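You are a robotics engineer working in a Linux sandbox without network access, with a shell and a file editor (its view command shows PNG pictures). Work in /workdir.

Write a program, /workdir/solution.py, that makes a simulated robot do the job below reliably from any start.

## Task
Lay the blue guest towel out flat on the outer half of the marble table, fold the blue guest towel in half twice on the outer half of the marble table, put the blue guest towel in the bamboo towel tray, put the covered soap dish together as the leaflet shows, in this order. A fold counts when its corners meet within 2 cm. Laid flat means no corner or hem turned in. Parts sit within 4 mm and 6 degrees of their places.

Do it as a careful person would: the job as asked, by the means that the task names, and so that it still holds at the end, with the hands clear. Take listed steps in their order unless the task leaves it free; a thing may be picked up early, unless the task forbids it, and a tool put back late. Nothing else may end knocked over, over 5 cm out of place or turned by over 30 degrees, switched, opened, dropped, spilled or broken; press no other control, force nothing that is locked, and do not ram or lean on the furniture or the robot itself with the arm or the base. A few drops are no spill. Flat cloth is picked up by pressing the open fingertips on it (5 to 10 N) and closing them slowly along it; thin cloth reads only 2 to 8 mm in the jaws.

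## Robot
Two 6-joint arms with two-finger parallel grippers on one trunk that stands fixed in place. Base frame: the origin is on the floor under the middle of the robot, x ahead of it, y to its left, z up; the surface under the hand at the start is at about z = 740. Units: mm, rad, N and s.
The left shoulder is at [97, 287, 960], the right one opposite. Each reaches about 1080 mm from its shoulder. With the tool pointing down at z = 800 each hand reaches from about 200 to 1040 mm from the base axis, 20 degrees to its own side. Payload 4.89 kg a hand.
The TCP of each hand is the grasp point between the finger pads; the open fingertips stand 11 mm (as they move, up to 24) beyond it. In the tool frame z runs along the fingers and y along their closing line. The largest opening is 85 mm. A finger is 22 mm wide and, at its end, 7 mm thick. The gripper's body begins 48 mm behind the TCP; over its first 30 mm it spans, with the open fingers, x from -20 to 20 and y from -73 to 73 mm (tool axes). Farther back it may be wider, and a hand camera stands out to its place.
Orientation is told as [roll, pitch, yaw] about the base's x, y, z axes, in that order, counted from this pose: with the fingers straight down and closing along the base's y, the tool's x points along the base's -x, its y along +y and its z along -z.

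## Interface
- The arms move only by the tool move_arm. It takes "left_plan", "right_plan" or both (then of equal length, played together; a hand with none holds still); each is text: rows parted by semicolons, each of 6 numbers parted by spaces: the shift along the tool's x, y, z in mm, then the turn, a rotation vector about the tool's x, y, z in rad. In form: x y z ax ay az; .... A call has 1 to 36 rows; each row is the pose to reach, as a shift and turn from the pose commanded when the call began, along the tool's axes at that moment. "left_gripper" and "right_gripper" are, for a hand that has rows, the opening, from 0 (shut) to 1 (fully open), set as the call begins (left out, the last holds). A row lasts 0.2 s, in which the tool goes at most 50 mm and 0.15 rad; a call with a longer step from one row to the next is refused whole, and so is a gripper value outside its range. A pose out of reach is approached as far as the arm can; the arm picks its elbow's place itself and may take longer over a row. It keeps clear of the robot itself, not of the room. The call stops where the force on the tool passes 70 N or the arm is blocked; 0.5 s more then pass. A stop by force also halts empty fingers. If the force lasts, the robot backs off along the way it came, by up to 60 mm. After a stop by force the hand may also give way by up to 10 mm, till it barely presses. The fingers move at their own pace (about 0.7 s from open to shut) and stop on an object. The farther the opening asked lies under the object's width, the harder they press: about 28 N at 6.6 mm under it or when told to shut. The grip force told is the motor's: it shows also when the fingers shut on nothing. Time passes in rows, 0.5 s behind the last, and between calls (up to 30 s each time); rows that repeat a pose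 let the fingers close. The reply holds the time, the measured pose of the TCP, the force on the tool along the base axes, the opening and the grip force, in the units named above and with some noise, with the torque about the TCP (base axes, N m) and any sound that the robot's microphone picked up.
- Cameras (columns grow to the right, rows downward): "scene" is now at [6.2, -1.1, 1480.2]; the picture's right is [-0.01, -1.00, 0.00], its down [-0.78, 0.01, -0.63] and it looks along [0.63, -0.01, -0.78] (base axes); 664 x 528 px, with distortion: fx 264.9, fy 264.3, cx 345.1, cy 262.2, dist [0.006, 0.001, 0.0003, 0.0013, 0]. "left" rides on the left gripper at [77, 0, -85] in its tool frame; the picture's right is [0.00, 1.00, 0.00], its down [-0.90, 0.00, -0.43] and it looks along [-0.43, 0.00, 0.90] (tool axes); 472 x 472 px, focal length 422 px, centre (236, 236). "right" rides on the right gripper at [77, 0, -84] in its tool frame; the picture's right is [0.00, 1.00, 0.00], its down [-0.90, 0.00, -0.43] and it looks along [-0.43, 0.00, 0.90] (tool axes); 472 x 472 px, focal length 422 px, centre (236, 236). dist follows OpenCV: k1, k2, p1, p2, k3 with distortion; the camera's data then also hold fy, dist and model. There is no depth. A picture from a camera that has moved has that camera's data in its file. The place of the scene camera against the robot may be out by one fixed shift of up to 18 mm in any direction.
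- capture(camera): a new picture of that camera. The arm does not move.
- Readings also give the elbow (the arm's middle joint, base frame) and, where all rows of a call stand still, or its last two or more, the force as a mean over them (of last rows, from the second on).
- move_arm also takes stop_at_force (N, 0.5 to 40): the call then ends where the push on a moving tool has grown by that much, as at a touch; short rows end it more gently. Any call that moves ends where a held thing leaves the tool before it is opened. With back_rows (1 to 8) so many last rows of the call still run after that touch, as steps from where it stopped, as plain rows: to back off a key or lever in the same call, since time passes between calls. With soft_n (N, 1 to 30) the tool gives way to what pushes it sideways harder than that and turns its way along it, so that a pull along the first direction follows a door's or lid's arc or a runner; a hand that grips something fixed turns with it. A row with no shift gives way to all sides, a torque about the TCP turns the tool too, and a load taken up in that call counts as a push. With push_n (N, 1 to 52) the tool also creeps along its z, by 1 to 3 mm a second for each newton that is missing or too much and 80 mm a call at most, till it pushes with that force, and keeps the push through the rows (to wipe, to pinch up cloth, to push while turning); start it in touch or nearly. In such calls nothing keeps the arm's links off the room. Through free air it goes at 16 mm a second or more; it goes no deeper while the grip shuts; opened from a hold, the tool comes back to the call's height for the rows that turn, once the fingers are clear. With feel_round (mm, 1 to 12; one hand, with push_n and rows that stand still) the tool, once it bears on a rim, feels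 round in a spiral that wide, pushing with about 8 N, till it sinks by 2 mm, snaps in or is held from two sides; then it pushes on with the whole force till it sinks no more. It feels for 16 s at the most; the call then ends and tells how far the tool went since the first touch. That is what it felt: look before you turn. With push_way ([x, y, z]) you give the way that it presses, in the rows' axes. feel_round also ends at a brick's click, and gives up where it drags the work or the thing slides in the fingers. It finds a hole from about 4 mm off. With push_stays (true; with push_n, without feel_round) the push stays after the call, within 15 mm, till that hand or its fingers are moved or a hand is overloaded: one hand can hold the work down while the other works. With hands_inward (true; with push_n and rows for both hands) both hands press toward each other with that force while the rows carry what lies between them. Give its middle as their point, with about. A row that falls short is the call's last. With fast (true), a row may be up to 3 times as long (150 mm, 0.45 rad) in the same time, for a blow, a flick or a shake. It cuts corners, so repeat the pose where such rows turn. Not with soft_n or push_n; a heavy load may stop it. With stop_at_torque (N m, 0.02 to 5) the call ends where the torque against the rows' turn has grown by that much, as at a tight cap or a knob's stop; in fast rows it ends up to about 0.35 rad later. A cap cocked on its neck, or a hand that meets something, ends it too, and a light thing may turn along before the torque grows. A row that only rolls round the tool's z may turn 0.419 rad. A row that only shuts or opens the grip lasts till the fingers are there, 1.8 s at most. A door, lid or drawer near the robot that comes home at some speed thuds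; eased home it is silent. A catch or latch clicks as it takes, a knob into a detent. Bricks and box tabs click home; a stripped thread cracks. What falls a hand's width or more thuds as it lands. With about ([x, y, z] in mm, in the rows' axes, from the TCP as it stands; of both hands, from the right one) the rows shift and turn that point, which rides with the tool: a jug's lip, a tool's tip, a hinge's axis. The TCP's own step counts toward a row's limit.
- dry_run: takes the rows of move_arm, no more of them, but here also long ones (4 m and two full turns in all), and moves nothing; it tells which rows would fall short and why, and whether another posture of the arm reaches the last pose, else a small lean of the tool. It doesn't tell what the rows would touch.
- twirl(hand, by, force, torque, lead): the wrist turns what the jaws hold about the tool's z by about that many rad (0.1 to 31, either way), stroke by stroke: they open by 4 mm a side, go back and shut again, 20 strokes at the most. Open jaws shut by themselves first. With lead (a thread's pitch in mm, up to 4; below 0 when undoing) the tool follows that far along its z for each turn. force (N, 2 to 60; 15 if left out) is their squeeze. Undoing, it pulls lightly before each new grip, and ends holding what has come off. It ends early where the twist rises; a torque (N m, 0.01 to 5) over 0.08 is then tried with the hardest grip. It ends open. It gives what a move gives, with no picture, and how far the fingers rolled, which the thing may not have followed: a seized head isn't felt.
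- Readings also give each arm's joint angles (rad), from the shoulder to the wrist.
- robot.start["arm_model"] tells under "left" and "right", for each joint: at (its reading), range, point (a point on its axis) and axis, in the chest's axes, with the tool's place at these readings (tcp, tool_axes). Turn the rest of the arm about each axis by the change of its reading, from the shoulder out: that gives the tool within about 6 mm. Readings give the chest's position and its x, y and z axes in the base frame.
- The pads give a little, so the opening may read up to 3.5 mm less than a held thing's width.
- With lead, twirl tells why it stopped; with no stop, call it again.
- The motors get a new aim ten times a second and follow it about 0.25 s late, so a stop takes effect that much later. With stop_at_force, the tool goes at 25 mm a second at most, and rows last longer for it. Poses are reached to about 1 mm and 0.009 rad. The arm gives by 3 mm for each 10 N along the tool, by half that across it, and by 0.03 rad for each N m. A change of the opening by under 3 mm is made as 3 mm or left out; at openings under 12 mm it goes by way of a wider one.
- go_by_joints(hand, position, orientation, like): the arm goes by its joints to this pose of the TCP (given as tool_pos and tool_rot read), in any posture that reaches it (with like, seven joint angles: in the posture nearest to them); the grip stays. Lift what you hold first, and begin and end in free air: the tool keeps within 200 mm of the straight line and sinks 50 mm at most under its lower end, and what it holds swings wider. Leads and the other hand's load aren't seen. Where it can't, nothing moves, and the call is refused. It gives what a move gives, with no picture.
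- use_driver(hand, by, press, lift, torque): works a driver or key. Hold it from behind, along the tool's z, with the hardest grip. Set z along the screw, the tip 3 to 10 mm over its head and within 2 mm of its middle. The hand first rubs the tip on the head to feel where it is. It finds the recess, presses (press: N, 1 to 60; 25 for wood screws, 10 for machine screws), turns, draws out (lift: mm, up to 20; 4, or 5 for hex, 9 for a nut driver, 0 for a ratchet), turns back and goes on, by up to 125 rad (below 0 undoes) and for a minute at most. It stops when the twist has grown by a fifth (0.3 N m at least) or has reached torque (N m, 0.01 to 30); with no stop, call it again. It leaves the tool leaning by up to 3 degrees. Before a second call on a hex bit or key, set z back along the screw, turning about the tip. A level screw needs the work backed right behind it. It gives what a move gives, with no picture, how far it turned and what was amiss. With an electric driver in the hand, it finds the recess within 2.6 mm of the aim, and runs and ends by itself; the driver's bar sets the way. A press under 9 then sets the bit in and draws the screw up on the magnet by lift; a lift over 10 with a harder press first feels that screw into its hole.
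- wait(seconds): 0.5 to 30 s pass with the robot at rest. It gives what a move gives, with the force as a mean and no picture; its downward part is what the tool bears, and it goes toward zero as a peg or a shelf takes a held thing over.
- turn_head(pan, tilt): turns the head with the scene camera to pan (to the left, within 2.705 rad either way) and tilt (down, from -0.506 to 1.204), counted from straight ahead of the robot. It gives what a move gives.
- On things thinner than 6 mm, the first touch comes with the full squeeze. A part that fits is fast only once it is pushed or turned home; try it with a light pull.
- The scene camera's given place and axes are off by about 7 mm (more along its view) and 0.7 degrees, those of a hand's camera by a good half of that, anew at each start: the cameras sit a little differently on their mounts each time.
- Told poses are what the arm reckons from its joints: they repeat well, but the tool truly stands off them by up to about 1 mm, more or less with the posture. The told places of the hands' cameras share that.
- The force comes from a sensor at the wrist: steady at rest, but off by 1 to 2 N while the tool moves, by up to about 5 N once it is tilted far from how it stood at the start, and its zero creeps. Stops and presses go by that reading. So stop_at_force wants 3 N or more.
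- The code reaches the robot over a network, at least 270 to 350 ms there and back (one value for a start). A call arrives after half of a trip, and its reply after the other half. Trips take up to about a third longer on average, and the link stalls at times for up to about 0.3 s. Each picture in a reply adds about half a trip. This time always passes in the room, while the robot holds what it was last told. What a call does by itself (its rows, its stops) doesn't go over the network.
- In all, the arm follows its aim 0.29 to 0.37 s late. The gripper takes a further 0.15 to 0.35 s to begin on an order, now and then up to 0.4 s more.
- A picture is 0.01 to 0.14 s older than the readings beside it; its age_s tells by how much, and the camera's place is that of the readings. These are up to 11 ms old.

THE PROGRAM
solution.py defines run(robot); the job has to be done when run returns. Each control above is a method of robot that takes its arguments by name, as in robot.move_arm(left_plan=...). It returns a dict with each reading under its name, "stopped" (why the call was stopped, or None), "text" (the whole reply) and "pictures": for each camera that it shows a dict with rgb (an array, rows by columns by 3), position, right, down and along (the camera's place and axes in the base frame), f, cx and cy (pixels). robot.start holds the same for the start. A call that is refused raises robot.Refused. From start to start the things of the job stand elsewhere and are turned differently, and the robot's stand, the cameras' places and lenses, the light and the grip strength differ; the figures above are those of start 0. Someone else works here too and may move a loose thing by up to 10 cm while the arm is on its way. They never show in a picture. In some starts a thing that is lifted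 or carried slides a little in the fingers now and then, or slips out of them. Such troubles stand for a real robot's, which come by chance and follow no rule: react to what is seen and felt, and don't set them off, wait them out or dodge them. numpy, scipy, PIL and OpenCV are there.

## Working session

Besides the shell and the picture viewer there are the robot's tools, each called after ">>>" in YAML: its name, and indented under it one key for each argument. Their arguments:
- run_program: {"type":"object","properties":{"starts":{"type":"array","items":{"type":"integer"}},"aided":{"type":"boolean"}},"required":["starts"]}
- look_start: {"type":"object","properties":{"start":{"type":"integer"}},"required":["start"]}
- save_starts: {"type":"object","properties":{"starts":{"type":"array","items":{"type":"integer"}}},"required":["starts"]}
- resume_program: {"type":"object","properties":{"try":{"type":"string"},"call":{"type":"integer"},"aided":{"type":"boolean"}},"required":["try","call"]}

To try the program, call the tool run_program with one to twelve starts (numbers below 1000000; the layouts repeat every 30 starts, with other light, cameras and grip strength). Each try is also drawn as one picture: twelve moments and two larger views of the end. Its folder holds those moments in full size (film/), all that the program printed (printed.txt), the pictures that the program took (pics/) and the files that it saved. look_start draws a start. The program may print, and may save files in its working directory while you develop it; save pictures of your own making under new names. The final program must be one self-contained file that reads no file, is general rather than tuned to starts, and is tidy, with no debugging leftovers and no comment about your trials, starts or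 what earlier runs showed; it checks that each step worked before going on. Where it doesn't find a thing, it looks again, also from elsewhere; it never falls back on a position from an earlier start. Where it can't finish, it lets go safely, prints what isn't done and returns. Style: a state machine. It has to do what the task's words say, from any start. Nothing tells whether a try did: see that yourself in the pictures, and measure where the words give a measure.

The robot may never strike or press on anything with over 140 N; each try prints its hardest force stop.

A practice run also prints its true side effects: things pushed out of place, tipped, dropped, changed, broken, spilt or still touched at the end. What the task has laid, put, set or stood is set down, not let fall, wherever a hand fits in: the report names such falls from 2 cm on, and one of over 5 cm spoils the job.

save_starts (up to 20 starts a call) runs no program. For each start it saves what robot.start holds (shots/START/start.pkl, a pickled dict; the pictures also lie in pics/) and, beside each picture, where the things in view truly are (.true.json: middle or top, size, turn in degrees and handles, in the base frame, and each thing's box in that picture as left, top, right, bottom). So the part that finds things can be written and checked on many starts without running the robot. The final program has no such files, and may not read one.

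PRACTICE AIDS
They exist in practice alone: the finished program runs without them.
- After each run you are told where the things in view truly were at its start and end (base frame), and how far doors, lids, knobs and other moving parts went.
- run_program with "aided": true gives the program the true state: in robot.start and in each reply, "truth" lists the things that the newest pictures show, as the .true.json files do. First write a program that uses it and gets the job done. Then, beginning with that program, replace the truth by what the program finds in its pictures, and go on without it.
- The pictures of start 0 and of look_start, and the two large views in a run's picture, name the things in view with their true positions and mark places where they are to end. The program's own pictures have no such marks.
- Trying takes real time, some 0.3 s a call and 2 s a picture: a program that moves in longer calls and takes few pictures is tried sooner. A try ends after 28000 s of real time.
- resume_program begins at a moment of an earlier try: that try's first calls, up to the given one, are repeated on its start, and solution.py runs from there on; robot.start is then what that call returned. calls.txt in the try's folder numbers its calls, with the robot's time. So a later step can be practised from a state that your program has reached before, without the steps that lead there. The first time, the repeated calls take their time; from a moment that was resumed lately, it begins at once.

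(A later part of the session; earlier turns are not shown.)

```bash
cd /workdir && sed -n 1,420p src/f_job.py
```

```text
# ---------------------------------------------------------------- the job

STEPS = ('lay the towel out flat', 'fold the towel in half', 'fold the towel in half again',
         'put the towel in the tray', 'put the soap dish together')

ROOM = 570.0                # free length of table that laying the towel out takes
EDGE_MARGIN = 22.0          # between the table's front edge and the towel

Fold = namedtuple('Fold', 'length opening bite inset held slack height swing aside')
FIRST_FOLD = Fold(298.0, 44.0, 36.0, 18.0, 33.0, 3.0, 16.0, 0.0, {'left': -5.0, 'right': 10.0})
SECOND_FOLD = Fold(448.0, 60.0, 50.0, 55.0, 38.0, 0.0, 29.0, 0.4, {'left': 2.0, 'right': 2.0})
Flap = namedtuple('Flap', 'corner target outward')

OVERHANG = 30.0             # of the folded towel's corners over the table's edge, for a finger to get under them
CLAMP = dict(lean=1.15, yaw=0.35, bite=32.0, drag=0.4, lay=0.7, run=35.0)

Part = namedtuple('Part', 'name shape seat closing width depth hover')
PARTS = (
    Part('drain grid', GRID, level((0, 0, 8)), 1, 56.0, 10.0, 26.0),
    Part('first soap', SOAP, level((23.5, 0, 30), np.pi / 2), 0, 46.0, 16.0, 25.0),
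    Part('second soap', SOAP, level((-23.5, 0, 30), np.pi / 2), 0, 46.0, 16.0, 25.0),
    Part('cover', COVER, level((0, 0, 6)), 0, 22.0, 16.0, 62.0),
)
IN_FINGERS = {GRID: (5, 0.3, 3, 0.02, 0.08, 0.01), SOAP: (0.3, 5, 3, 0.02, 0.02, 0.01), COVER: (1, 5, 3, 0.08, 0.02, 0.06)}


def grasp_on(part, pose, back=np.zeros(3)):
    """The left tool's pose for holding a part that lies in this pose, or for standing back from that."""
    axes = pose.axes @ downward(0.0 if part.closing else np.pi / 2)
    return reaching('left', to_base(pose, UP * (part.shape.size[2] - part.depth)) + back, axes, part.width)


def turned_for(part, pose, yaw):
    """Of the part's two equal poses, half a turn apart, the one held with the tool's yaw nearer to yaw."""
    if -grasp_on(part, pose).axes[:, 0] @ turn(yaw * UP)[:, 0] >= 0:
        return pose
    return compose(pose, level(np.zeros(3), np.pi))


def sits(shape, pose, seat, tolerance):
    offset = shape.middle(pose) - shape.middle(seat)
    yaw = wrap(heading(pose.axes[:, 0]) - heading(seat.axes[:, 0]), np.pi)
    return distance(offset[:2], 0) < tolerance and abs(offset[2]) < 4 and abs(yaw) < 0.07 and tilt_of(pose) < 0.1


def choose_corners(tips, middle, front, avoid):
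    """Two free corners on one edge of the towel, the left hand's first."""
    pairs = []
    for index, one in enumerate(tips):
        for other in tips[:index]:
            left, right = sorted((one, other), key=lambda tip: -tip.place @ (0.6, 1, 0))
            span = at(left.place - right.place, 0)
            outward = np.cross(unit(span), UP)
            aside = (left.place - middle) @ outward
            if not 170 < distance(span, 0) < TOWEL_LENGTH + 25:
                continue
            cost = sum(tip.clutter + 0.0003 * (tip.place[0] - front)
                       + 0.15 * any(distance(tip.place[:2], place[:2]) < 70 for place in avoid) for tip in (left, right))
            cost += 0.2 * (abs(aside) < 35) + 0.2 * (aside < 0 and distance(span, 0) > TOWEL_WIDTH + 25)
            pairs.append((cost, {'left': left, 'right': right}))
    return min(pairs, key=lambda pair: pair[0])[1] if pairs else None


class Job:
    """The state machine. Each state is a method that returns the next one."""

    def __init__(self, robot):
        self.arms = Arms(robot)
        self.done = 0
        self.tries = {}
        self.front = self.middle_y = self.limit = None
        self.tray = self.tray_home = self.board = self.dish = self.origin = self.held = None
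        self.view = self.cloth = self.tips = self.ends = self.places = None
        self.last_held = []
        self.loose = {}
        self.seated = 0
        self.resume = self.survey

    def run(self):
        state = self.survey
        try:
            while state:
                try:
                    state = state()
                except Interrupted as stop:
                    print('Interrupted:', stop)
                    state = self.recover
        except Trouble as trouble:
            print('Giving up:', trouble)
            self.leave()
        for step in STEPS[self.done:]:
            print('Not done:', step)

    def attempt(self, what, limit):
        self.tries[what] = self.tries.get(what, 0) + 1
        if self.tries[what] > limit:
            raise Trouble('could not ' + what)

    # ------------------------------------------------------------ finding things

    def overlook(self, places):
        """Pictures of the whole depth of the table's outer half, for each hand from above its y."""
        return self.arms.look_from({hand: Pose(np.array([self.front + 85, y, 1250]), downward())
                                    for hand, y in places.items()})

    def search(self, name, hand, y, find):
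        for shift in (0, 110, -60, 220):
            found = find(self.overlook({hand: y + SIDE[hand] * shift}))
            if found:
                return found
        raise Trouble('cannot find the ' + name)

    def search_tray(self, y):
        self.tray = self.search('tray', 'right', y, lambda views: find_tray(views, self.front))

    def survey(self):
        self.attempt('find the table and the towel', 4)
        shift = np.array([(0, 0, 0), (120, 0, 0), (-60, -150, 0), (60, 150, 0)][self.tries['find the table and the towel'] - 1])
        views = self.arms.look_from({hand: Pose(shift + (400, 120 + 210 * SIDE[hand], 1250), downward()) for hand in HANDS})
        self.front = find_front_edge(views)
        if self.front is None:
            return self.survey
        self.cloth = find_cloth(views, (self.front + 200, 120 + shift[1]), TABLE_Z + 20, (380, 900), 2.0)
        return self.find_surroundings if self.cloth else self.survey

    def find_surroundings(self):
        y = self.cloth.middle[1]
        views = self.overlook({'left': y + 320, 'right': y - 300})
        self.tray = find_tray(views[1:], self.front)
        if not self.tray:
            self.search_tray(y - 300)
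        self.tray_home = self.tray
        self.board = find_board(views[:1], self.front)
        if not self.board:
            self.board = self.search('soap board', 'left', y + 320, lambda more: find_board(more, self.front))
            views = self.overlook({'left': self.board.place[1]})
        things = [(BOARD, self.board)] + [(shape, pose) for shape in (SOAP, GRID)
                                          for pose in spot(shape, views[0], self.front, self.board)
                                          if pose.place[0] < self.front + 380]
        self.limit = min(to_base(pose, shape.vertices)[:, 1].min() for shape, pose in things)
        self.middle_y = self.limit - 45 - TOWEL_LENGTH / 2
        return self.make_room

    # ------------------------------------------------------------ the tray

    def slide_tray(self, goal):
        """Take the tray by its right wall and slide it to the goal. Returns whether it was found to be there."""
        arms = self.arms
        wall = Pose(np.array([3 - TRAY.size[0] / 2, 0, 38]), downward(-np.pi / 2))
        arms.rise(['right'], 900)
        view, = arms.look_from({'right': viewpoint('right', self.tray.place - 40 * LEFT, 400, downward())})
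        tray, share = TRAY.fit([view], self.tray, STANDING, (10, 5, 2))
        if share < 0.55:
            self.search_tray(self.tray.place[1])
            return False
        self.tray = tray
        if distance(tray.place, goal.place) < 12:
            return True
        grasp = compose(tray, wall)
        arms.move(Leg({'right': shifted(grasp, 60 * UP)}), Leg({'right': grasp}, 25), grip={'right': 30})
        arms.stay(['right'], opening=0)
        if 3 < arms.opening('right') < 12:
            arms.move(Leg({'right': compose(goal, wall)}, 25))
            self.tray = goal
        arms.release(['right'], 30)
        return False

    def make_room(self):
        """Slide the tray aside for the time that the towel needs the table."""
        self.resume = self.make_room
        self.attempt('slide the tray aside', 5)
        excess = to_base(self.tray_home, TRAY.vertices)[:, 1].max() - (self.limit - ROOM)
        goal = shifted(self.tray_home, -max(excess, 0) * LEFT)
        return self.inspect_towel if self.slide_tray(goal) else self.make_room

    def return_tray(self):
        self.resume = self.return_tray
        self.attempt('slide the tray back', 5)
        return self.find_dish if self.slide_tray(self.tray_home) else self.return_tray

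    # ------------------------------------------------------------ laying the towel out

    def look_at_towel(self, middle):
        poses = {hand: viewpoint(hand, at(middle, TABLE_Z) + 55 * SIDE[hand] * LEFT, 540, downward(0, 0.12, -0.2 * SIDE[hand]))
                 for hand in HANDS}
        self.arms.rise(HANDS, 880)
        farther = max(HANDS, key=lambda hand: -SIDE[hand] * (self.arms.aim[hand].place[1] - middle[1]))
        if abs(self.arms.aim['left'].place[1] - self.arms.aim['right'].place[1]) < 220:
            self.arms.move(Leg({farther: poses[farther]}), grip={farther: OPEN})
        return self.arms.look_from(poses)

    def inspect_towel(self):
        self.resume, self.done = self.inspect_towel, 0
        self.attempt('lay the towel out flat', 12)
        middle = np.array([self.front + 175, self.middle_y, TABLE_Z])
        for shift in (0, 120, -240):
            views = self.look_at_towel(middle + shift * LEFT)
            self.cloth = find_cloth(views, middle, TABLE_Z + LAYER)
            if self.cloth:
                break
        else:
            raise Trouble('cannot find the towel')
        if not self.cloth.whole:
            views += self.look_at_towel(self.cloth.middle)
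            self.cloth = find_cloth(views, self.cloth.middle, TABLE_Z + LAYER)
        on_table = self.cloth.outline[:, 0].min() > self.front
        if self.cloth.lies_flat() and on_table and self.cloth.lengthwise()[1] > 0.9:
            self.done = 1
            return self.fold_lengthwise
        self.tips = choose_corners(find_tips(views[-2:], self.cloth.middle), self.cloth.middle, self.front, self.last_held)
        return self.lay_out if self.tips else self.shake_out

    def lay_out(self):
        """Take two corners, lift and stretch the edge between them, and lay the towel down with a drag."""
        arms, tips = self.arms, self.tips
        span = at(tips['left'].place - tips['right'].place, 0)
        side = np.sign(np.cross(span, tips['left'].place - self.cloth.middle)[2]) or 1.0

        def plan(long_edge):
            way, across = (-side * AHEAD, LEFT) if long_edge else (side * LEFT, AHEAD)
            return way, across, {hand: unit(-way - SIDE[hand] * across) for hand in HANDS}

        _, _, inward = plan(distance(span, 0) > TOWEL_WIDTH + 25)
        finger = {hand: -np.sign(inward[hand][1]) for hand in HANDS}

        def tool_axes(hand, toward_cloth):
            return downward(heading(finger[hand] * toward_cloth) + np.pi / 2)

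        poses = {hand: reaching(hand, at(tip.place + 16 * tip.inward, TABLE_Z + 9), tool_axes(hand, tip.inward), 52)
                 for hand, tip in tips.items()}
        views = arms.look_from({hand: shifted(pose, 140 * UP) for hand, pose in poses.items()})
        for hand, view in zip(poses, views):
            near = find_cloth([view], tips[hand].place, tips[hand].place[2], (300, 300))
            if not near or all(distance(tip.place, tips[hand].place) > 25 for tip in near.tips()):
                return self.inspect_towel
        self.last_held = [tip.place for tip in tips.values()]
        if not arms.pinch(poses, 52):
            return self.inspect_towel

        centre = np.array([self.front + 115, self.middle_y + 30, TABLE_Z + 410])

        def hanging(direction, half, axes):
            return {hand: reaching(hand, centre + SIDE[hand] * half * direction, axes[hand]) for hand in HANDS}

        def held_span():
            return distance(arms.fingertips('left'), arms.fingertips('right'))

        axes = {hand: tool_axes(hand, inward[hand]) for hand in HANDS}
        direction, half = unit(span), min(held_span() / 2, 190 if distance(span, 0) > TOWEL_WIDTH + 25 else 112)
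        arms.move(Leg({hand: shifted(arms.aim[hand], 80 * UP) for hand in HANDS}, 30), Leg(hanging(direction, half, axes), 40))
        for widest in (150, 235):
            apart = {hand: shifted(arms.aim[hand], SIDE[hand] * (widest - held_span() / 2) * direction) for hand in HANDS}
            if widest > held_span() / 2 and arms.feel(Leg(apart, 5), 3):
                break
        half = min(held_span() / 2 - 2, 205)
        way, across, inward = plan(half > 152)
        axes = {hand: tool_axes(hand, inward[hand]) for hand in HANDS}
        swing = wrap(heading(across) - heading(direction))
        legs = [Leg(hanging(turn(angle * UP) @ direction, half, axes))
                for angle in np.linspace(0, swing, 1 + int(abs(swing) // 1.2), endpoint=False)[1:]]
        if half > 152:
            end, length, run = self.front + (EDGE_MARGIN + 265 if way[0] > 0 else EDGE_MARGIN + 35), 275, 50 if way[0] > 0 else 25
            end = np.array([end, self.middle_y, 0])
        else:
            end, length, run = self.limit - (69 if way[1] > 0 else 503), 425, 60
            end = np.array([self.front + EDGE_MARGIN + TOWEL_WIDTH / 2 - 6, end, 0])
        ends = {hand: end + SIDE[hand] * half * across for hand in HANDS}
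        arms.move(*legs, *dragging(ends, axes, way, length, run, TABLE_Z, 9, 36)[half > 152:])
        self.last_held = list(ends.values())
        arms.release(HANDS, 45)
        return self.inspect_towel

    def shake_out(self):
        """Lift the towel by one point and lay it down in a line, so that other corners come to show."""
        self.resume, self.done = self.inspect_towel, 0
        self.attempt('bring out the corners of the towel', 3)
        arms = self.arms
        arms.rise(HANDS, 900)
        self.park('left')
        tip = min(self.cloth.tips(), key=lambda tip: tip.clutter, default=Tip(self.cloth.middle, LEFT, 0))
        axes = closing_along(tip.inward, 0)
        grasp = reaching('right', at(tip.place + 16 * tip.inward, TABLE_Z + 12), axes, 52)
        arms.move(Leg({'right': shifted(grasp, 140 * UP)}))
        if arms.pinch({'right': grasp}, 52):
            end = np.array([self.front + 170, self.middle_y - 200, 0])
            legs = dragging({'right': end}, {'right': downward()}, -LEFT, 420, 20, TABLE_Z, 12, 40)
            arms.move(Leg({'right': shifted(arms.aim['right'], 250 * UP)}), *legs)
            arms.release(['right'], 45)
        self.last_held = []
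        return self.inspect_towel

    # ------------------------------------------------------------ folding

    def look_at_ends(self, places, along, away, z):
        """Each hand looks closely at its end of the towel. Returns what each sees of it."""
        views = self.arms.look_from({hand: viewpoint(hand, at(places[hand], z) - 40 * SIDE[hand] * along, away,
                                                     downward(heading(-SIDE[hand] * along))) for hand in HANDS})
        return {hand: find_cloth([view], places[hand], z, (420, 320), 1.0) for hand, view in zip(HANDS, views)}

    def sight_target(self, hand, flap, way, z):
        """From the hand that holds a flap: the corner that it is to meet, and how far the fold is from that."""
        cloth = find_cloth([self.arms.look(hand)], flap.target - 100 * way, z, (480, 480), 1.0)
        corner, flaw = cloth.corner(way, flap.outward, flap.target) if cloth else (None, np.inf)
        if flaw > 25 or distance(corner[:2], flap.target[:2]) > 35:
            return None, None
        border = cloth.outline[abs((corner - cloth.outline) @ flap.outward - 10) < 25]
        return corner, ((corner - border) @ way).max()

    def fold_over(self, fold, way, flaps, z):
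        """Take the towel by the corners of one hem and lay them on the corners across the fold.

        How much cloth the fingers have taken in shows on the way, from where the fold forms.
        """
        arms = self.arms
        axes = {hand: closing_along(way, heading(-flap.outward)) for hand, flap in flaps.items()}
        grips = {hand: at(flap.corner + (fold.bite - fold.opening / 2) * way - fold.inset * flap.outward, z + 2)
                 for hand, flap in flaps.items()}
        poses = {hand: reaching(hand, grips[hand], axes[hand], fold.opening) for hand in flaps}
        arms.move(Leg({hand: shifted(pose, 120 * UP) for hand, pose in poses.items()}), grip={hand: fold.opening for hand in flaps})
        if not arms.pinch(poses, fold.opening):
            return False
        held = {hand: fold.held for hand in flaps}
        flaps = {hand: flap._replace(target=grips[hand] + (fold.length - fold.held) * way + flap.outward * (
            (flap.target - grips[hand]) @ flap.outward)) for hand, flap in flaps.items()}

        def stations(*rows):
            legs = []
            for ahead, height, tilt, swing, step in rows:
                poses = {}
                for hand, flap in flaps.items():
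                    free = fold.length / 2 - held[hand]
                    end = flap.target - held[hand] * way + (fold.aside[hand] - fold.inset) * flap.outward
                    place = grips[hand] + (end - grips[hand]) * ahead / 2
                    swung = turn(swing * fold.swing * np.cross(way, flap.outward)) @ axes[hand]
                    poses[hand] = reaching(hand, at(place, TABLE_Z + max(height * free, fold.height)), lean(swung, -way, tilt))
                legs.append(Leg(poses, step))
            return legs

        arms.move(*stations((0.1, 0.25, 0, 0.3, 12), (0.45, 0.6, 0, 1, 24), (0.95, 0.9, 0.1, 1, 24), (1.35, 0.83, 0.22, 0.8, 20)), hold=1)
        for hand, flap in flaps.items():
            corner, reach = self.sight_target(hand, flap, way, z)
            if reach:
                tips = arms.fingertips(hand)
                hanging = np.hypot((tips - corner) @ way + reach, tips[2] - TABLE_Z)
                held[hand] = float(np.clip(fold.length - fold.slack - reach - hanging, 16, fold.bite + 14))
                flaps[hand] = flap._replace(target=corner)
            self.note(hand, 'S0', corner, reach, reach and fold.length - reach - hanging, held[hand])
        arms.move(*stations((1.48, 0.78, 0.2, 0.7, 18), (1.72, 0.56, 0.15, 0.6, 18)), hold=1)
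        for hand, flap in flaps.items():
            corner, reach = self.sight_target(hand, flap, way, z)
            if reach:
                flaps[hand] = flap._replace(target=corner)
            self.note(hand, 'S1', corner, reach)
        arms.move(*stations((1.9, 0.32, 0, 0.4, 14), (2.0, 0, 0, 0, 8)))
        self.note('end', [arms.fingertips(hand) for hand in flaps])
        arms.release(flaps, 50, aside=12 * way)
        return True

    def note(self, *words):
        pass

    def fold_lengthwise(self):
        """Fold the far hem onto the near one."""
        along, z = self.cloth.lengthwise(), TABLE_Z + LAYER
        way = np.cross(UP, along)
        places = {hand: self.cloth.box.place + SIDE[hand] * along * self.cloth.length / 2 for hand in HANDS}
        flaps = {}
        for hand, cloth in self.look_at_ends(places, along, 390, z).items():
            outward = SIDE[hand] * along
            found = [cloth.corner(sign * way, outward, places[hand] + sign * way * TOWEL_WIDTH / 2) for sign in (-1, 1) if cloth]
            if not found or max(flaw for _, flaw in found) > 20:
                return self.inspect_towel
            flaps[hand] = Flap(found[0][0], found[1][0], outward)
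        self.note('corners', [flap[:2] for flap in flaps.values()])
        if not self.fold_over(FIRST_FOLD, way, flaps, z):
            return self.inspect_towel
        self.places = {hand: flap.target - 95 * way for hand, flap in flaps.items()}
        return self.check_strip

    def check_strip(self):
        """Halves that miss each other make the strip wider than half the towel."""
        along, z = unit(self.places['left'] - self.places['right']), TABLE_Z + 1.5 * LAYER
        outward = np.cross(UP, along)
        self.ends = {}
        for hand, cloth in self.look_at_ends(self.places, along, 290, z).items():
            end = cloth and cloth.end(SIDE[hand] * along)
            if not end:
                return self.inspect_towel
            corner, flaw = cloth.corner(outward, SIDE[hand] * along, end.middle + outward * end.width / 2)
            self.note(hand, 'strip', corner, flaw, end.width)
            if flaw > 30 or abs(end.width - TOWEL_WIDTH / 2) > 30:
                return self.inspect_towel
            self.ends[hand] = corner
        self.done = 2
        return self.fold_across

    def fold_across(self):
        """Fold the strip's left end onto its right one."""
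        way = unit(self.ends['right'] - self.ends['left'])
        flap = Flap(self.ends['left'], self.ends['right'], np.cross(way, UP))
        hand, idle = HANDS if self.ends['left'][1] + self.ends['right'][1] > 0 else HANDS[::-1]
        self.park(idle)
        if not self.fold_over(SECOND_FOLD, way, {hand: flap}, TABLE_Z + 1.5 * LAYER):
            return self.check_strip
        if hand == 'left':
            self.park(hand)
        self.look_at_stack(flap.target - 112 * way - 75 * flap.outward, TABLE_Z)
        return self.check_stack

    def look_at_stack(self, middle, floor, pitch=0.2):
        for away in (340, 480):
            self.view, = self.arms.look_from({'right': viewpoint('right', at(middle, floor), away, downward(0, pitch))})
            self.cloth = find_cloth([self.view], middle, floor + 2 * LAYER, (500, 560), 1.0)
            if self.cloth and self.cloth.whole:
                break
            middle = self.cloth.middle if self.cloth else middle

    def stack_is_neat(self):
```

```bash
cd /workdir && sed -n 420,760p src/f_job.py
```

```text
    def stack_is_neat(self):
        return bool(self.cloth and self.cloth.whole and abs(self.cloth.length - TOWEL_LENGTH / 2) < 30
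                    and abs(self.cloth.width - TOWEL_WIDTH / 2) < 30)

    def check_stack(self):
        if not self.stack_is_neat():
            return self.inspect_towel
        self.done = 3
        return self.slide_to_edge

    def open_corner(self):
        """The corner of the folded towel where its own four corners lie."""
        along = self.cloth.lengthwise()
        outward = np.cross(UP, along)
        guess = self.cloth.box.place + outward * self.cloth.width / 2 - along * self.cloth.length / 2
        corner, flaw = self.cloth.corner(outward, -along, guess)
        return corner if flaw < 30 else guess

    def slide_stack(self, pivot, goal, yaw):
        """Press on the folded towel and slide it so that the pivot comes to the goal, turning it by yaw."""
        arms, middle = self.arms, self.cloth.middle
        start = reaching('right', at(middle + 15 * unit(at(goal - pivot, 0)), middle[2] + 14), downward(), OPEN)
        arms.move(Leg({'right': shifted(start, 50 * UP)}), Leg({'right': start}, 25), grip={'right': OPEN})
        arms.press(['right'], 5)
        end = compose(level(at(goal, 0), yaw), shifted(arms.aim['right'], -at(pivot, 0)))
        stop = arms.play(arms.rows([Leg({'right': end}, 12)]), push_n=5)
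        if stop:
            raise Interrupted(stop)
        arms.rise(['right'], 840)

    def slide_to_edge(self):
        """Bring the folded towel's corners out over the table's edge, where the right hand has room."""
        self.attempt('slide the towel to the edge', 5)
        corner = self.open_corner()
        roomy = PAN_AXIS['right'][1] + 200 + np.sqrt(max(350 ** 2 - (self.front - 150) ** 2, 0))
        goal = np.array([self.front - OVERHANG, min(max(corner[1], roomy), self.limit - 255), 0])
        self.slide_stack(corner, goal, np.pi / 2 - heading(self.cloth.lengthwise()))
        self.look_at_stack(goal + (75, 80, 0), TABLE_Z, 0.3)
        if not self.cloth:
            return self.inspect_towel
        self.front = sight_front_edge(self.view, self.front, goal[1] - 100, goal[1] - 25)
        self.note('edge', self.front, self.open_corner())
        return self.stow if abs(self.front - self.open_corner()[0] - OVERHANG) < 7 else self.slide_to_edge

    def stow(self):
        """Clamp the four corners from above and below and lay the towel into the tray with a drag."""
        self.attempt('put the towel in the tray', 4)
        arms, v = self.arms, CLAMP
        corner, upright = self.open_corner(), downward(-v['yaw'])
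        inward = upright[:, 1]
        axes = lean(upright, -inward, v['lean'])
        spot = np.array([self.front - 15, corner[1] + v['bite'], TABLE_Z])

        def lower_finger_at(shift, opening):
            return Pose(spot + shift - axes @ (0, -opening / 2, fingertip(opening)), axes)

        outside = -70 * inward
        arms.move(Leg({'right': lower_finger_at(outside + 90 * UP, OPEN)}), grip={'right': OPEN})
        arms.move(Leg({'right': lower_finger_at(outside - 38 * UP, OPEN)}, 30), Leg({'right': lower_finger_at(-38 * UP, OPEN)}, 15))
        self.note('look', 'round')
        arms.move(Leg({'right': lower_finger_at(-10 * UP, 48)}, 6), grip={'right': 48}, hold=1)
        self.note('look', 'half')
        arms.move(Leg({'right': lower_finger_at(5 * UP, 14)}, 4), grip={'right': 0}, hold=2)
        self.note('look', 'clamped')
        if arms.opening('right') < 3:
            raise Trouble('could not take the towel')
        along = self.tray.axes[:, 0] * np.sign(self.tray.axes[1, 0])
        across = np.cross(along, UP)
        way = -np.cos(v['drag']) * along - np.sin(v['drag']) * across
        end = self.tray.place - (112 - v['bite'] + 8) * along - 60 * across
        laying = downward(heading(across) - v['yaw'])
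        legs = dragging({'right': end}, {'right': laying}, way, 235, v['run'], TRAY_FLOOR, 20, 20)
        legs = [Leg({'right': reaching('right', to_base(leg.poses['right'], 24 * UP), lean(laying, -laying[:, 1], v['lay'] * share))}, leg.step)
                for leg, share in zip(legs, (0, 0, 0, 0, 0.3, 0.7, 1, 1))]
        arms.move(Leg({'right': shifted(arms.aim['right'], 60 * UP + 10 * AHEAD)}, 18),
                  Leg({'right': reaching('right', spot + (80, 70, 285), laying)}, 30), legs[0], hold=3)
        self.note('look', 'hanging')
        arms.move(*legs[1:])
        self.note('look', 'laid')
        arms.release(['right'], 40)
        self.look_at_stack(self.tray.place, TRAY_FLOOR)
        return self.check_tray

    def check_tray(self):
        if not self.stack_is_neat():
            raise Trouble('the towel came apart on its way to the tray')
        if (abs(to_own(self.tray, self.cloth.outline)[:, :2]) > TRAY.size[:2] / 2).any():
            raise Trouble('the towel hangs out of the tray')
        self.done = 4
        return self.return_tray

    # ------------------------------------------------------------ the soap dish

    def spot_parts(self, what):
        """Note roughly where the parts lie. Each further search for the same thing looks from elsewhere."""
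        self.attempt(what, 9)
        self.arms.rise(['left'], 880)
        view, = self.overlook({'left': self.board.place[1] + (0, 0, 60, -60)[(self.tries[what] - 1) % 4]})
        self.loose = {shape: spot(shape, view, self.front, self.board) for shape in (DISH, GRID, SOAP, COVER)}
        for part in PARTS[1:] if self.dish else ():
            for index, pose in enumerate(self.loose[part.shape]):
                if distance(pose.place[:2], self.dish.place[:2]) < 65:
                    on_dish = view.locate(view.project(pose.place), self.seat_of(part).place[2])
                    self.loose[part.shape][index] = Pose(on_dish, pose.axes)

    def find_dish(self):
        self.resume = self.find_dish
        self.park('right')
        self.spot_parts('find the soap dish')
        covers = [cover.place for cover in self.loose[COVER][:1]]
        for guess in sorted(self.loose[DISH], key=lambda pose: any(distance(pose.place, cover) < 60 for cover in covers)):
            poses = [viewpoint('left', guess.place + 15 * AHEAD, 230, downward(0, 0.15, roll)) for roll in (0.25, 0)]
            views = [self.arms.look_from({'left': pose})[0] for pose in poses]
            starts = [level(at(guess.place + step * AHEAD, BOARD_TOP), heading(guess.axes[:, 0])) for step in (0, -7, 7)]
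            dish, share = best_fit(DISH.fit(views, start, (10, 10, 1, 0.005, 0.005, 0.1)) for start in starts)
            if share > 0.6:
                self.dish = dish
                if PARTS[self.seated].shape is GRID:
                    return self.fetch_part
                self.seated -= 1
                return self.check_part
        return self.find_dish

    def look_for_part(self):
        self.spot_parts('find the ' + PARTS[self.seated].name)
        return self.fetch_part

    def seat_of(self, part):
        return compose(self.dish, part.seat)

    def examine(self, part, guess):
        """The part's pose from close pictures, the last from straight over it; None if it is not there."""
        views, pose = [], turned_for(part, guess, 0)

        def look(back):
            views.extend(self.arms.look_from({'left': grasp_on(part, level(pose.place, heading(pose.axes[:, 0])), back)}))
            self.hide_seated(views[-1], part.shape)

        for back in ((0, 50, 95), (0, 0, 85)):
            look(back)
            found, share = part.shape.fit(views, pose, LYING, (9, 6, 4, 2, 1.5))
            pose = found if share > 0.45 else pose
        if part.shape is SOAP and share < 0.68:
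            look((30, -55, 90))
            pose, share = best_fit([SOAP.fit(views, pose, LYING), fit_any_way_up(SOAP, views, SOAP.middle(pose))])
        if part.shape is SOAP and tilt_of(pose) < 0.13:
            pose = level(SOAP.middle(pose) - SOAP.size * UP / 2, heading(pose.axes[:, 0]))
        return pose if share > 0.45 else None

    def take(self, pose, tool, width, margin):
        """Close the fingers on a part of this width. Returns whether they hold it."""
        arms = self.arms
        self.origin, self.held = tool, compose(inverse(tool), pose)
        arms.move(Leg({'left': shifted(tool, -35 * tool.axes[:, 2])}, 30), grip={'left': width + margin})
        arms.feel(Leg({'left': tool}, 5), 6)
        if distance(arms.aim['left'].place, tool.place) < 5:
            arms.stay(['left'], opening=width - 10)
            if abs(arms.opening('left') - width) < 4:
                return True
        arms.release(['left'], width + margin)
        return False

    def fetch_part(self):
        self.resume = self.look_for_part
        part = PARTS[self.seated]
        taken = [self.seat_of(other).place for other in PARTS[:self.seated] if other.shape is part.shape]
        guesses = [pose for pose in self.loose[part.shape] if all(distance(pose.place, seat) > 22 for seat in taken)]
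        guesses.sort(key=lambda pose: distance(pose.place, self.seat_of(part).place) > 45)
        pose = self.examine(part, guesses[0]) if guesses else None
        if not pose:
            return self.look_for_part
        self.attempt('seat the ' + part.name, 9)
        self.loose[part.shape] = guesses[1:]
        if part.shape is SOAP and tilt_of(pose) > 0.45:
            self.lay_soap_flat(pose)
            return self.look_for_part
        margin = (12, 12, 7, 16)[(self.tries['seat the ' + part.name] - 1) % 4]
        return self.place_part if self.take(pose, grasp_on(part, pose), part.width, margin) else self.look_for_part

    def lay_soap_flat(self, pose):
        """Take a soap that stands on edge or leans, and tip it onto its face on the bare table."""
        axis = np.argmin(abs(pose.axes[2, :2]))
        closing, normal, width = pose.axes[:, axis], pose.axes[:, 2], SOAP.size[axis]
        down = unit(closing * closing[2] - UP)
        closing = closing * np.sign(np.cross(closing, down) @ normal)
        tips = SOAP.middle(pose) + 4 * down
        tool = Pose(tips - fingertip(width) * down, np.c_[np.cross(closing, down), closing, down])
        self.arms.move(Leg({'left': shifted(tool, 100 * UP)}))
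        if self.take(pose, tool, width, 12):
            tips = np.array([self.front + 130, self.board.place[1] - 220, TABLE_Z + 13])
            tipped = reaching('left', tips, lean(downward(np.pi), -AHEAD, min(np.arccos(-normal @ down), 0.95)), width)
            self.carry(SOAP, Pose(tipped.place + 40 * UP, downward(np.pi)))
            self.arms.move(Leg({'left': shifted(tipped, 22 * UP)}))
            self.set_down(tipped)
            self.arms.release(['left'], width + 12)

    def carry(self, shape, goal):
        """Bring the held part to the tool's goal, no higher than it takes to clear what lies on the way."""
        start = self.arms.aim['left']
        obstacles = [(DISH, self.dish)] + [(part.shape, self.seat_of(part)) for part in PARTS[:self.seated]]
        obstacles += [(other, pose) for other in (GRID, SOAP, COVER) for pose in self.loose[other]]
        path = []
        for share in np.linspace(0, 1, 2 + int(distance(start.place[:2], goal.place[:2]) / 20)):
            tool = between('left', start, goal, share)
            body = to_base(compose(tool, self.held), shape.block)
            floor = max([BOARD_TOP + 12] + [to_base(pose, other.block)[:, 2].max() + 17 for other, pose in obstacles
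                                            if overlap(body, to_base(pose, other.block), 28)])
            path.append(shifted(tool, UP * (floor - body[:, 2].min())))
        self.arms.move(*[Leg({'left': pose}, 22) for pose in path + [goal]], hold=1)

    def set_down(self, goal):
        """Lower the held part till it bears. Returns how far above the goal the tool stopped."""
        self.arms.feel(Leg({'left': shifted(goal, -2.0 * UP)}, 2.2), 4)
        return self.arms.tool('left').place[2] - goal.place[2]

    def put_back(self, part):
        self.carry(part.shape, shifted(self.origin, 18 * UP))
        self.set_down(self.origin)
        self.arms.release(['left'], part.width + 12)

    def place_part(self):
        """Look at the part in the fingers and at the dish under it, then set it down on its seat."""
        arms, part = self.arms, PARTS[self.seated]
        seat = turned_for(part, self.seat_of(part), heading(-arms.aim['left'].axes[:, 0]))
        off_twin = at(seat.place - self.dish.place, 0)
        self.carry(part.shape, shifted(compose(seat, inverse(self.held)), part.hover * UP + off_twin))
        view = arms.look('left')
        pose, share = best_fit(part.shape.fit([view], shifted(compose(view.tool, self.held), -slid * UP), IN_FINGERS[part.shape])
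                               for slid in (0, 8))
        if share > 0.35:
            self.held = compose(inverse(view.tool), pose)
        view.hide(pose, part.shape.vertices * 1.03)
        self.hide_seated(view)
        dish, share = DISH.fit([view], self.dish, (2, 2, 0.1, 0.001, 0.001, 0.01), (4, 2, 1.5))
        if share < 0.55 or distance(dish.place, self.dish.place) > 3:
            self.put_back(part)
            return self.find_dish
        goal = compose(seat, inverse(self.held))
        low = 9 if part.shape is SOAP else 19
        arms.move(Leg({'left': shifted(goal, part.hover * UP)}, 12), Leg({'left': shifted(goal, low * UP)}, 12))
        gap = self.set_down(goal)
        if gap > 6 and part.shape is not SOAP:
            arms.stay(['left'], 2, push_n=8, feel_round=5)
            gap = arms.tool('left').place[2] - goal.place[2]
        if gap > 8:
            self.put_back(part)
            return self.find_dish
        arms.release(['left'], part.width + 10, 30)
        return self.check_part

    def hide_seated(self, view, shape=None):
        """Leave the seated parts out of a picture, or those of one shape."""
        for part in PARTS[:self.seated]:
            if shape in (None, part.shape):
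                view.hide(self.seat_of(part), part.shape.vertices * 1.04)

    def check_part(self):
        """Look whether the part just set down sits in its place, and its twin still does."""
        shape, yaw = PARTS[self.seated].shape, heading(-self.arms.aim['left'].axes[:, 0])
        pose = viewpoint('left', DISH.middle(self.dish), 270 if shape is COVER else 215, downward(yaw))
        view, = self.arms.look_from({'left': pose})
        found = {index: shape.fit([view], self.seat_of(part), (10, 10, 2, 0.04, 0.04, 0.2))
                 for index, part in enumerate(PARTS[:self.seated + 1]) if part.shape is shape}
        for pose, _ in found.values():
            view.hide(pose, shape.vertices * 1.03)
        self.hide_seated(view)
        dish, share = DISH.fit([view], self.dish, (3, 3, 0.1, 0.001, 0.001, 0.03), (4, 2, 1.5))
        if share < 0.35 or distance(dish.place, self.dish.place) > 3:
            self.seated = min(self.seated + 1, len(PARTS) - 1)
            return self.find_dish
        for self.seated, (pose, share) in found.items():
            part = PARTS[self.seated]
            if share < 0.45:
                return self.look_for_part
            tolerance = min(1.9 + 0.3 * self.tries['seat the ' + part.name], 3.2) if shape is SOAP else 3.5
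            if not sits(shape, pose, self.seat_of(part), tolerance):
                self.loose[shape].insert(0, pose)
                return self.fetch_part
        self.seated += 1
        if self.seated < len(PARTS):
            return self.fetch_part
        self.done = len(STEPS)
        return self.finish

    # ------------------------------------------------------------ ending and mishaps

    def parking(self, hand):
        return Pose(np.array([self.front + 70, self.middle_y + 480 * SIDE[hand], 1060]), downward(-0.6 * SIDE[hand]))

    def park(self, hand):
        self.arms.rise([hand], 900)
        self.arms.move(Leg({hand: self.parking(hand)}))

    def let_go(self):
        """Lower whatever the hands hold till it bears, open them and lift them clear."""
        arms = self.arms
        holding = [hand for hand in HANDS if arms.readings[hand + '_gripper_force'] > 10 and arms.opening(hand) > 1]
        if holding:
            low = {hand: shifted(arms.aim[hand], UP * min(TABLE_Z + 20 - arms.fingertips(hand)[2], 0)) for hand in holding}
            if max(arms.opening(hand) for hand in holding) < 15:
                arms.play({hand: path[:36] for hand, path in arms.rows([Leg(low, 30)]).items()})
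            else:
                arms.feel(Leg(low, 5), 4)
            arms.release(holding, min(max(arms.opening(hand) for hand in holding) + 25, OPEN))
        arms.rise(HANDS, 900)

    def recover(self):
        self.attempt('move freely', 10)
        self.let_go()
        return self.resume

    def finish(self):
        self.arms.rise(HANDS, 950)

    def leave(self):
        """Let go of everything and bring the tray back to its place."""
        try:
            self.let_go()
            if self.tray_home and distance(self.tray.place, self.tray_home.place) > 12:
                self.slide_tray(self.tray_home)
            self.finish()
        except (Interrupted, Trouble) as stop:
            print('Could not tidy up:', stop)


def run(robot):
    Job(robot).run()
```

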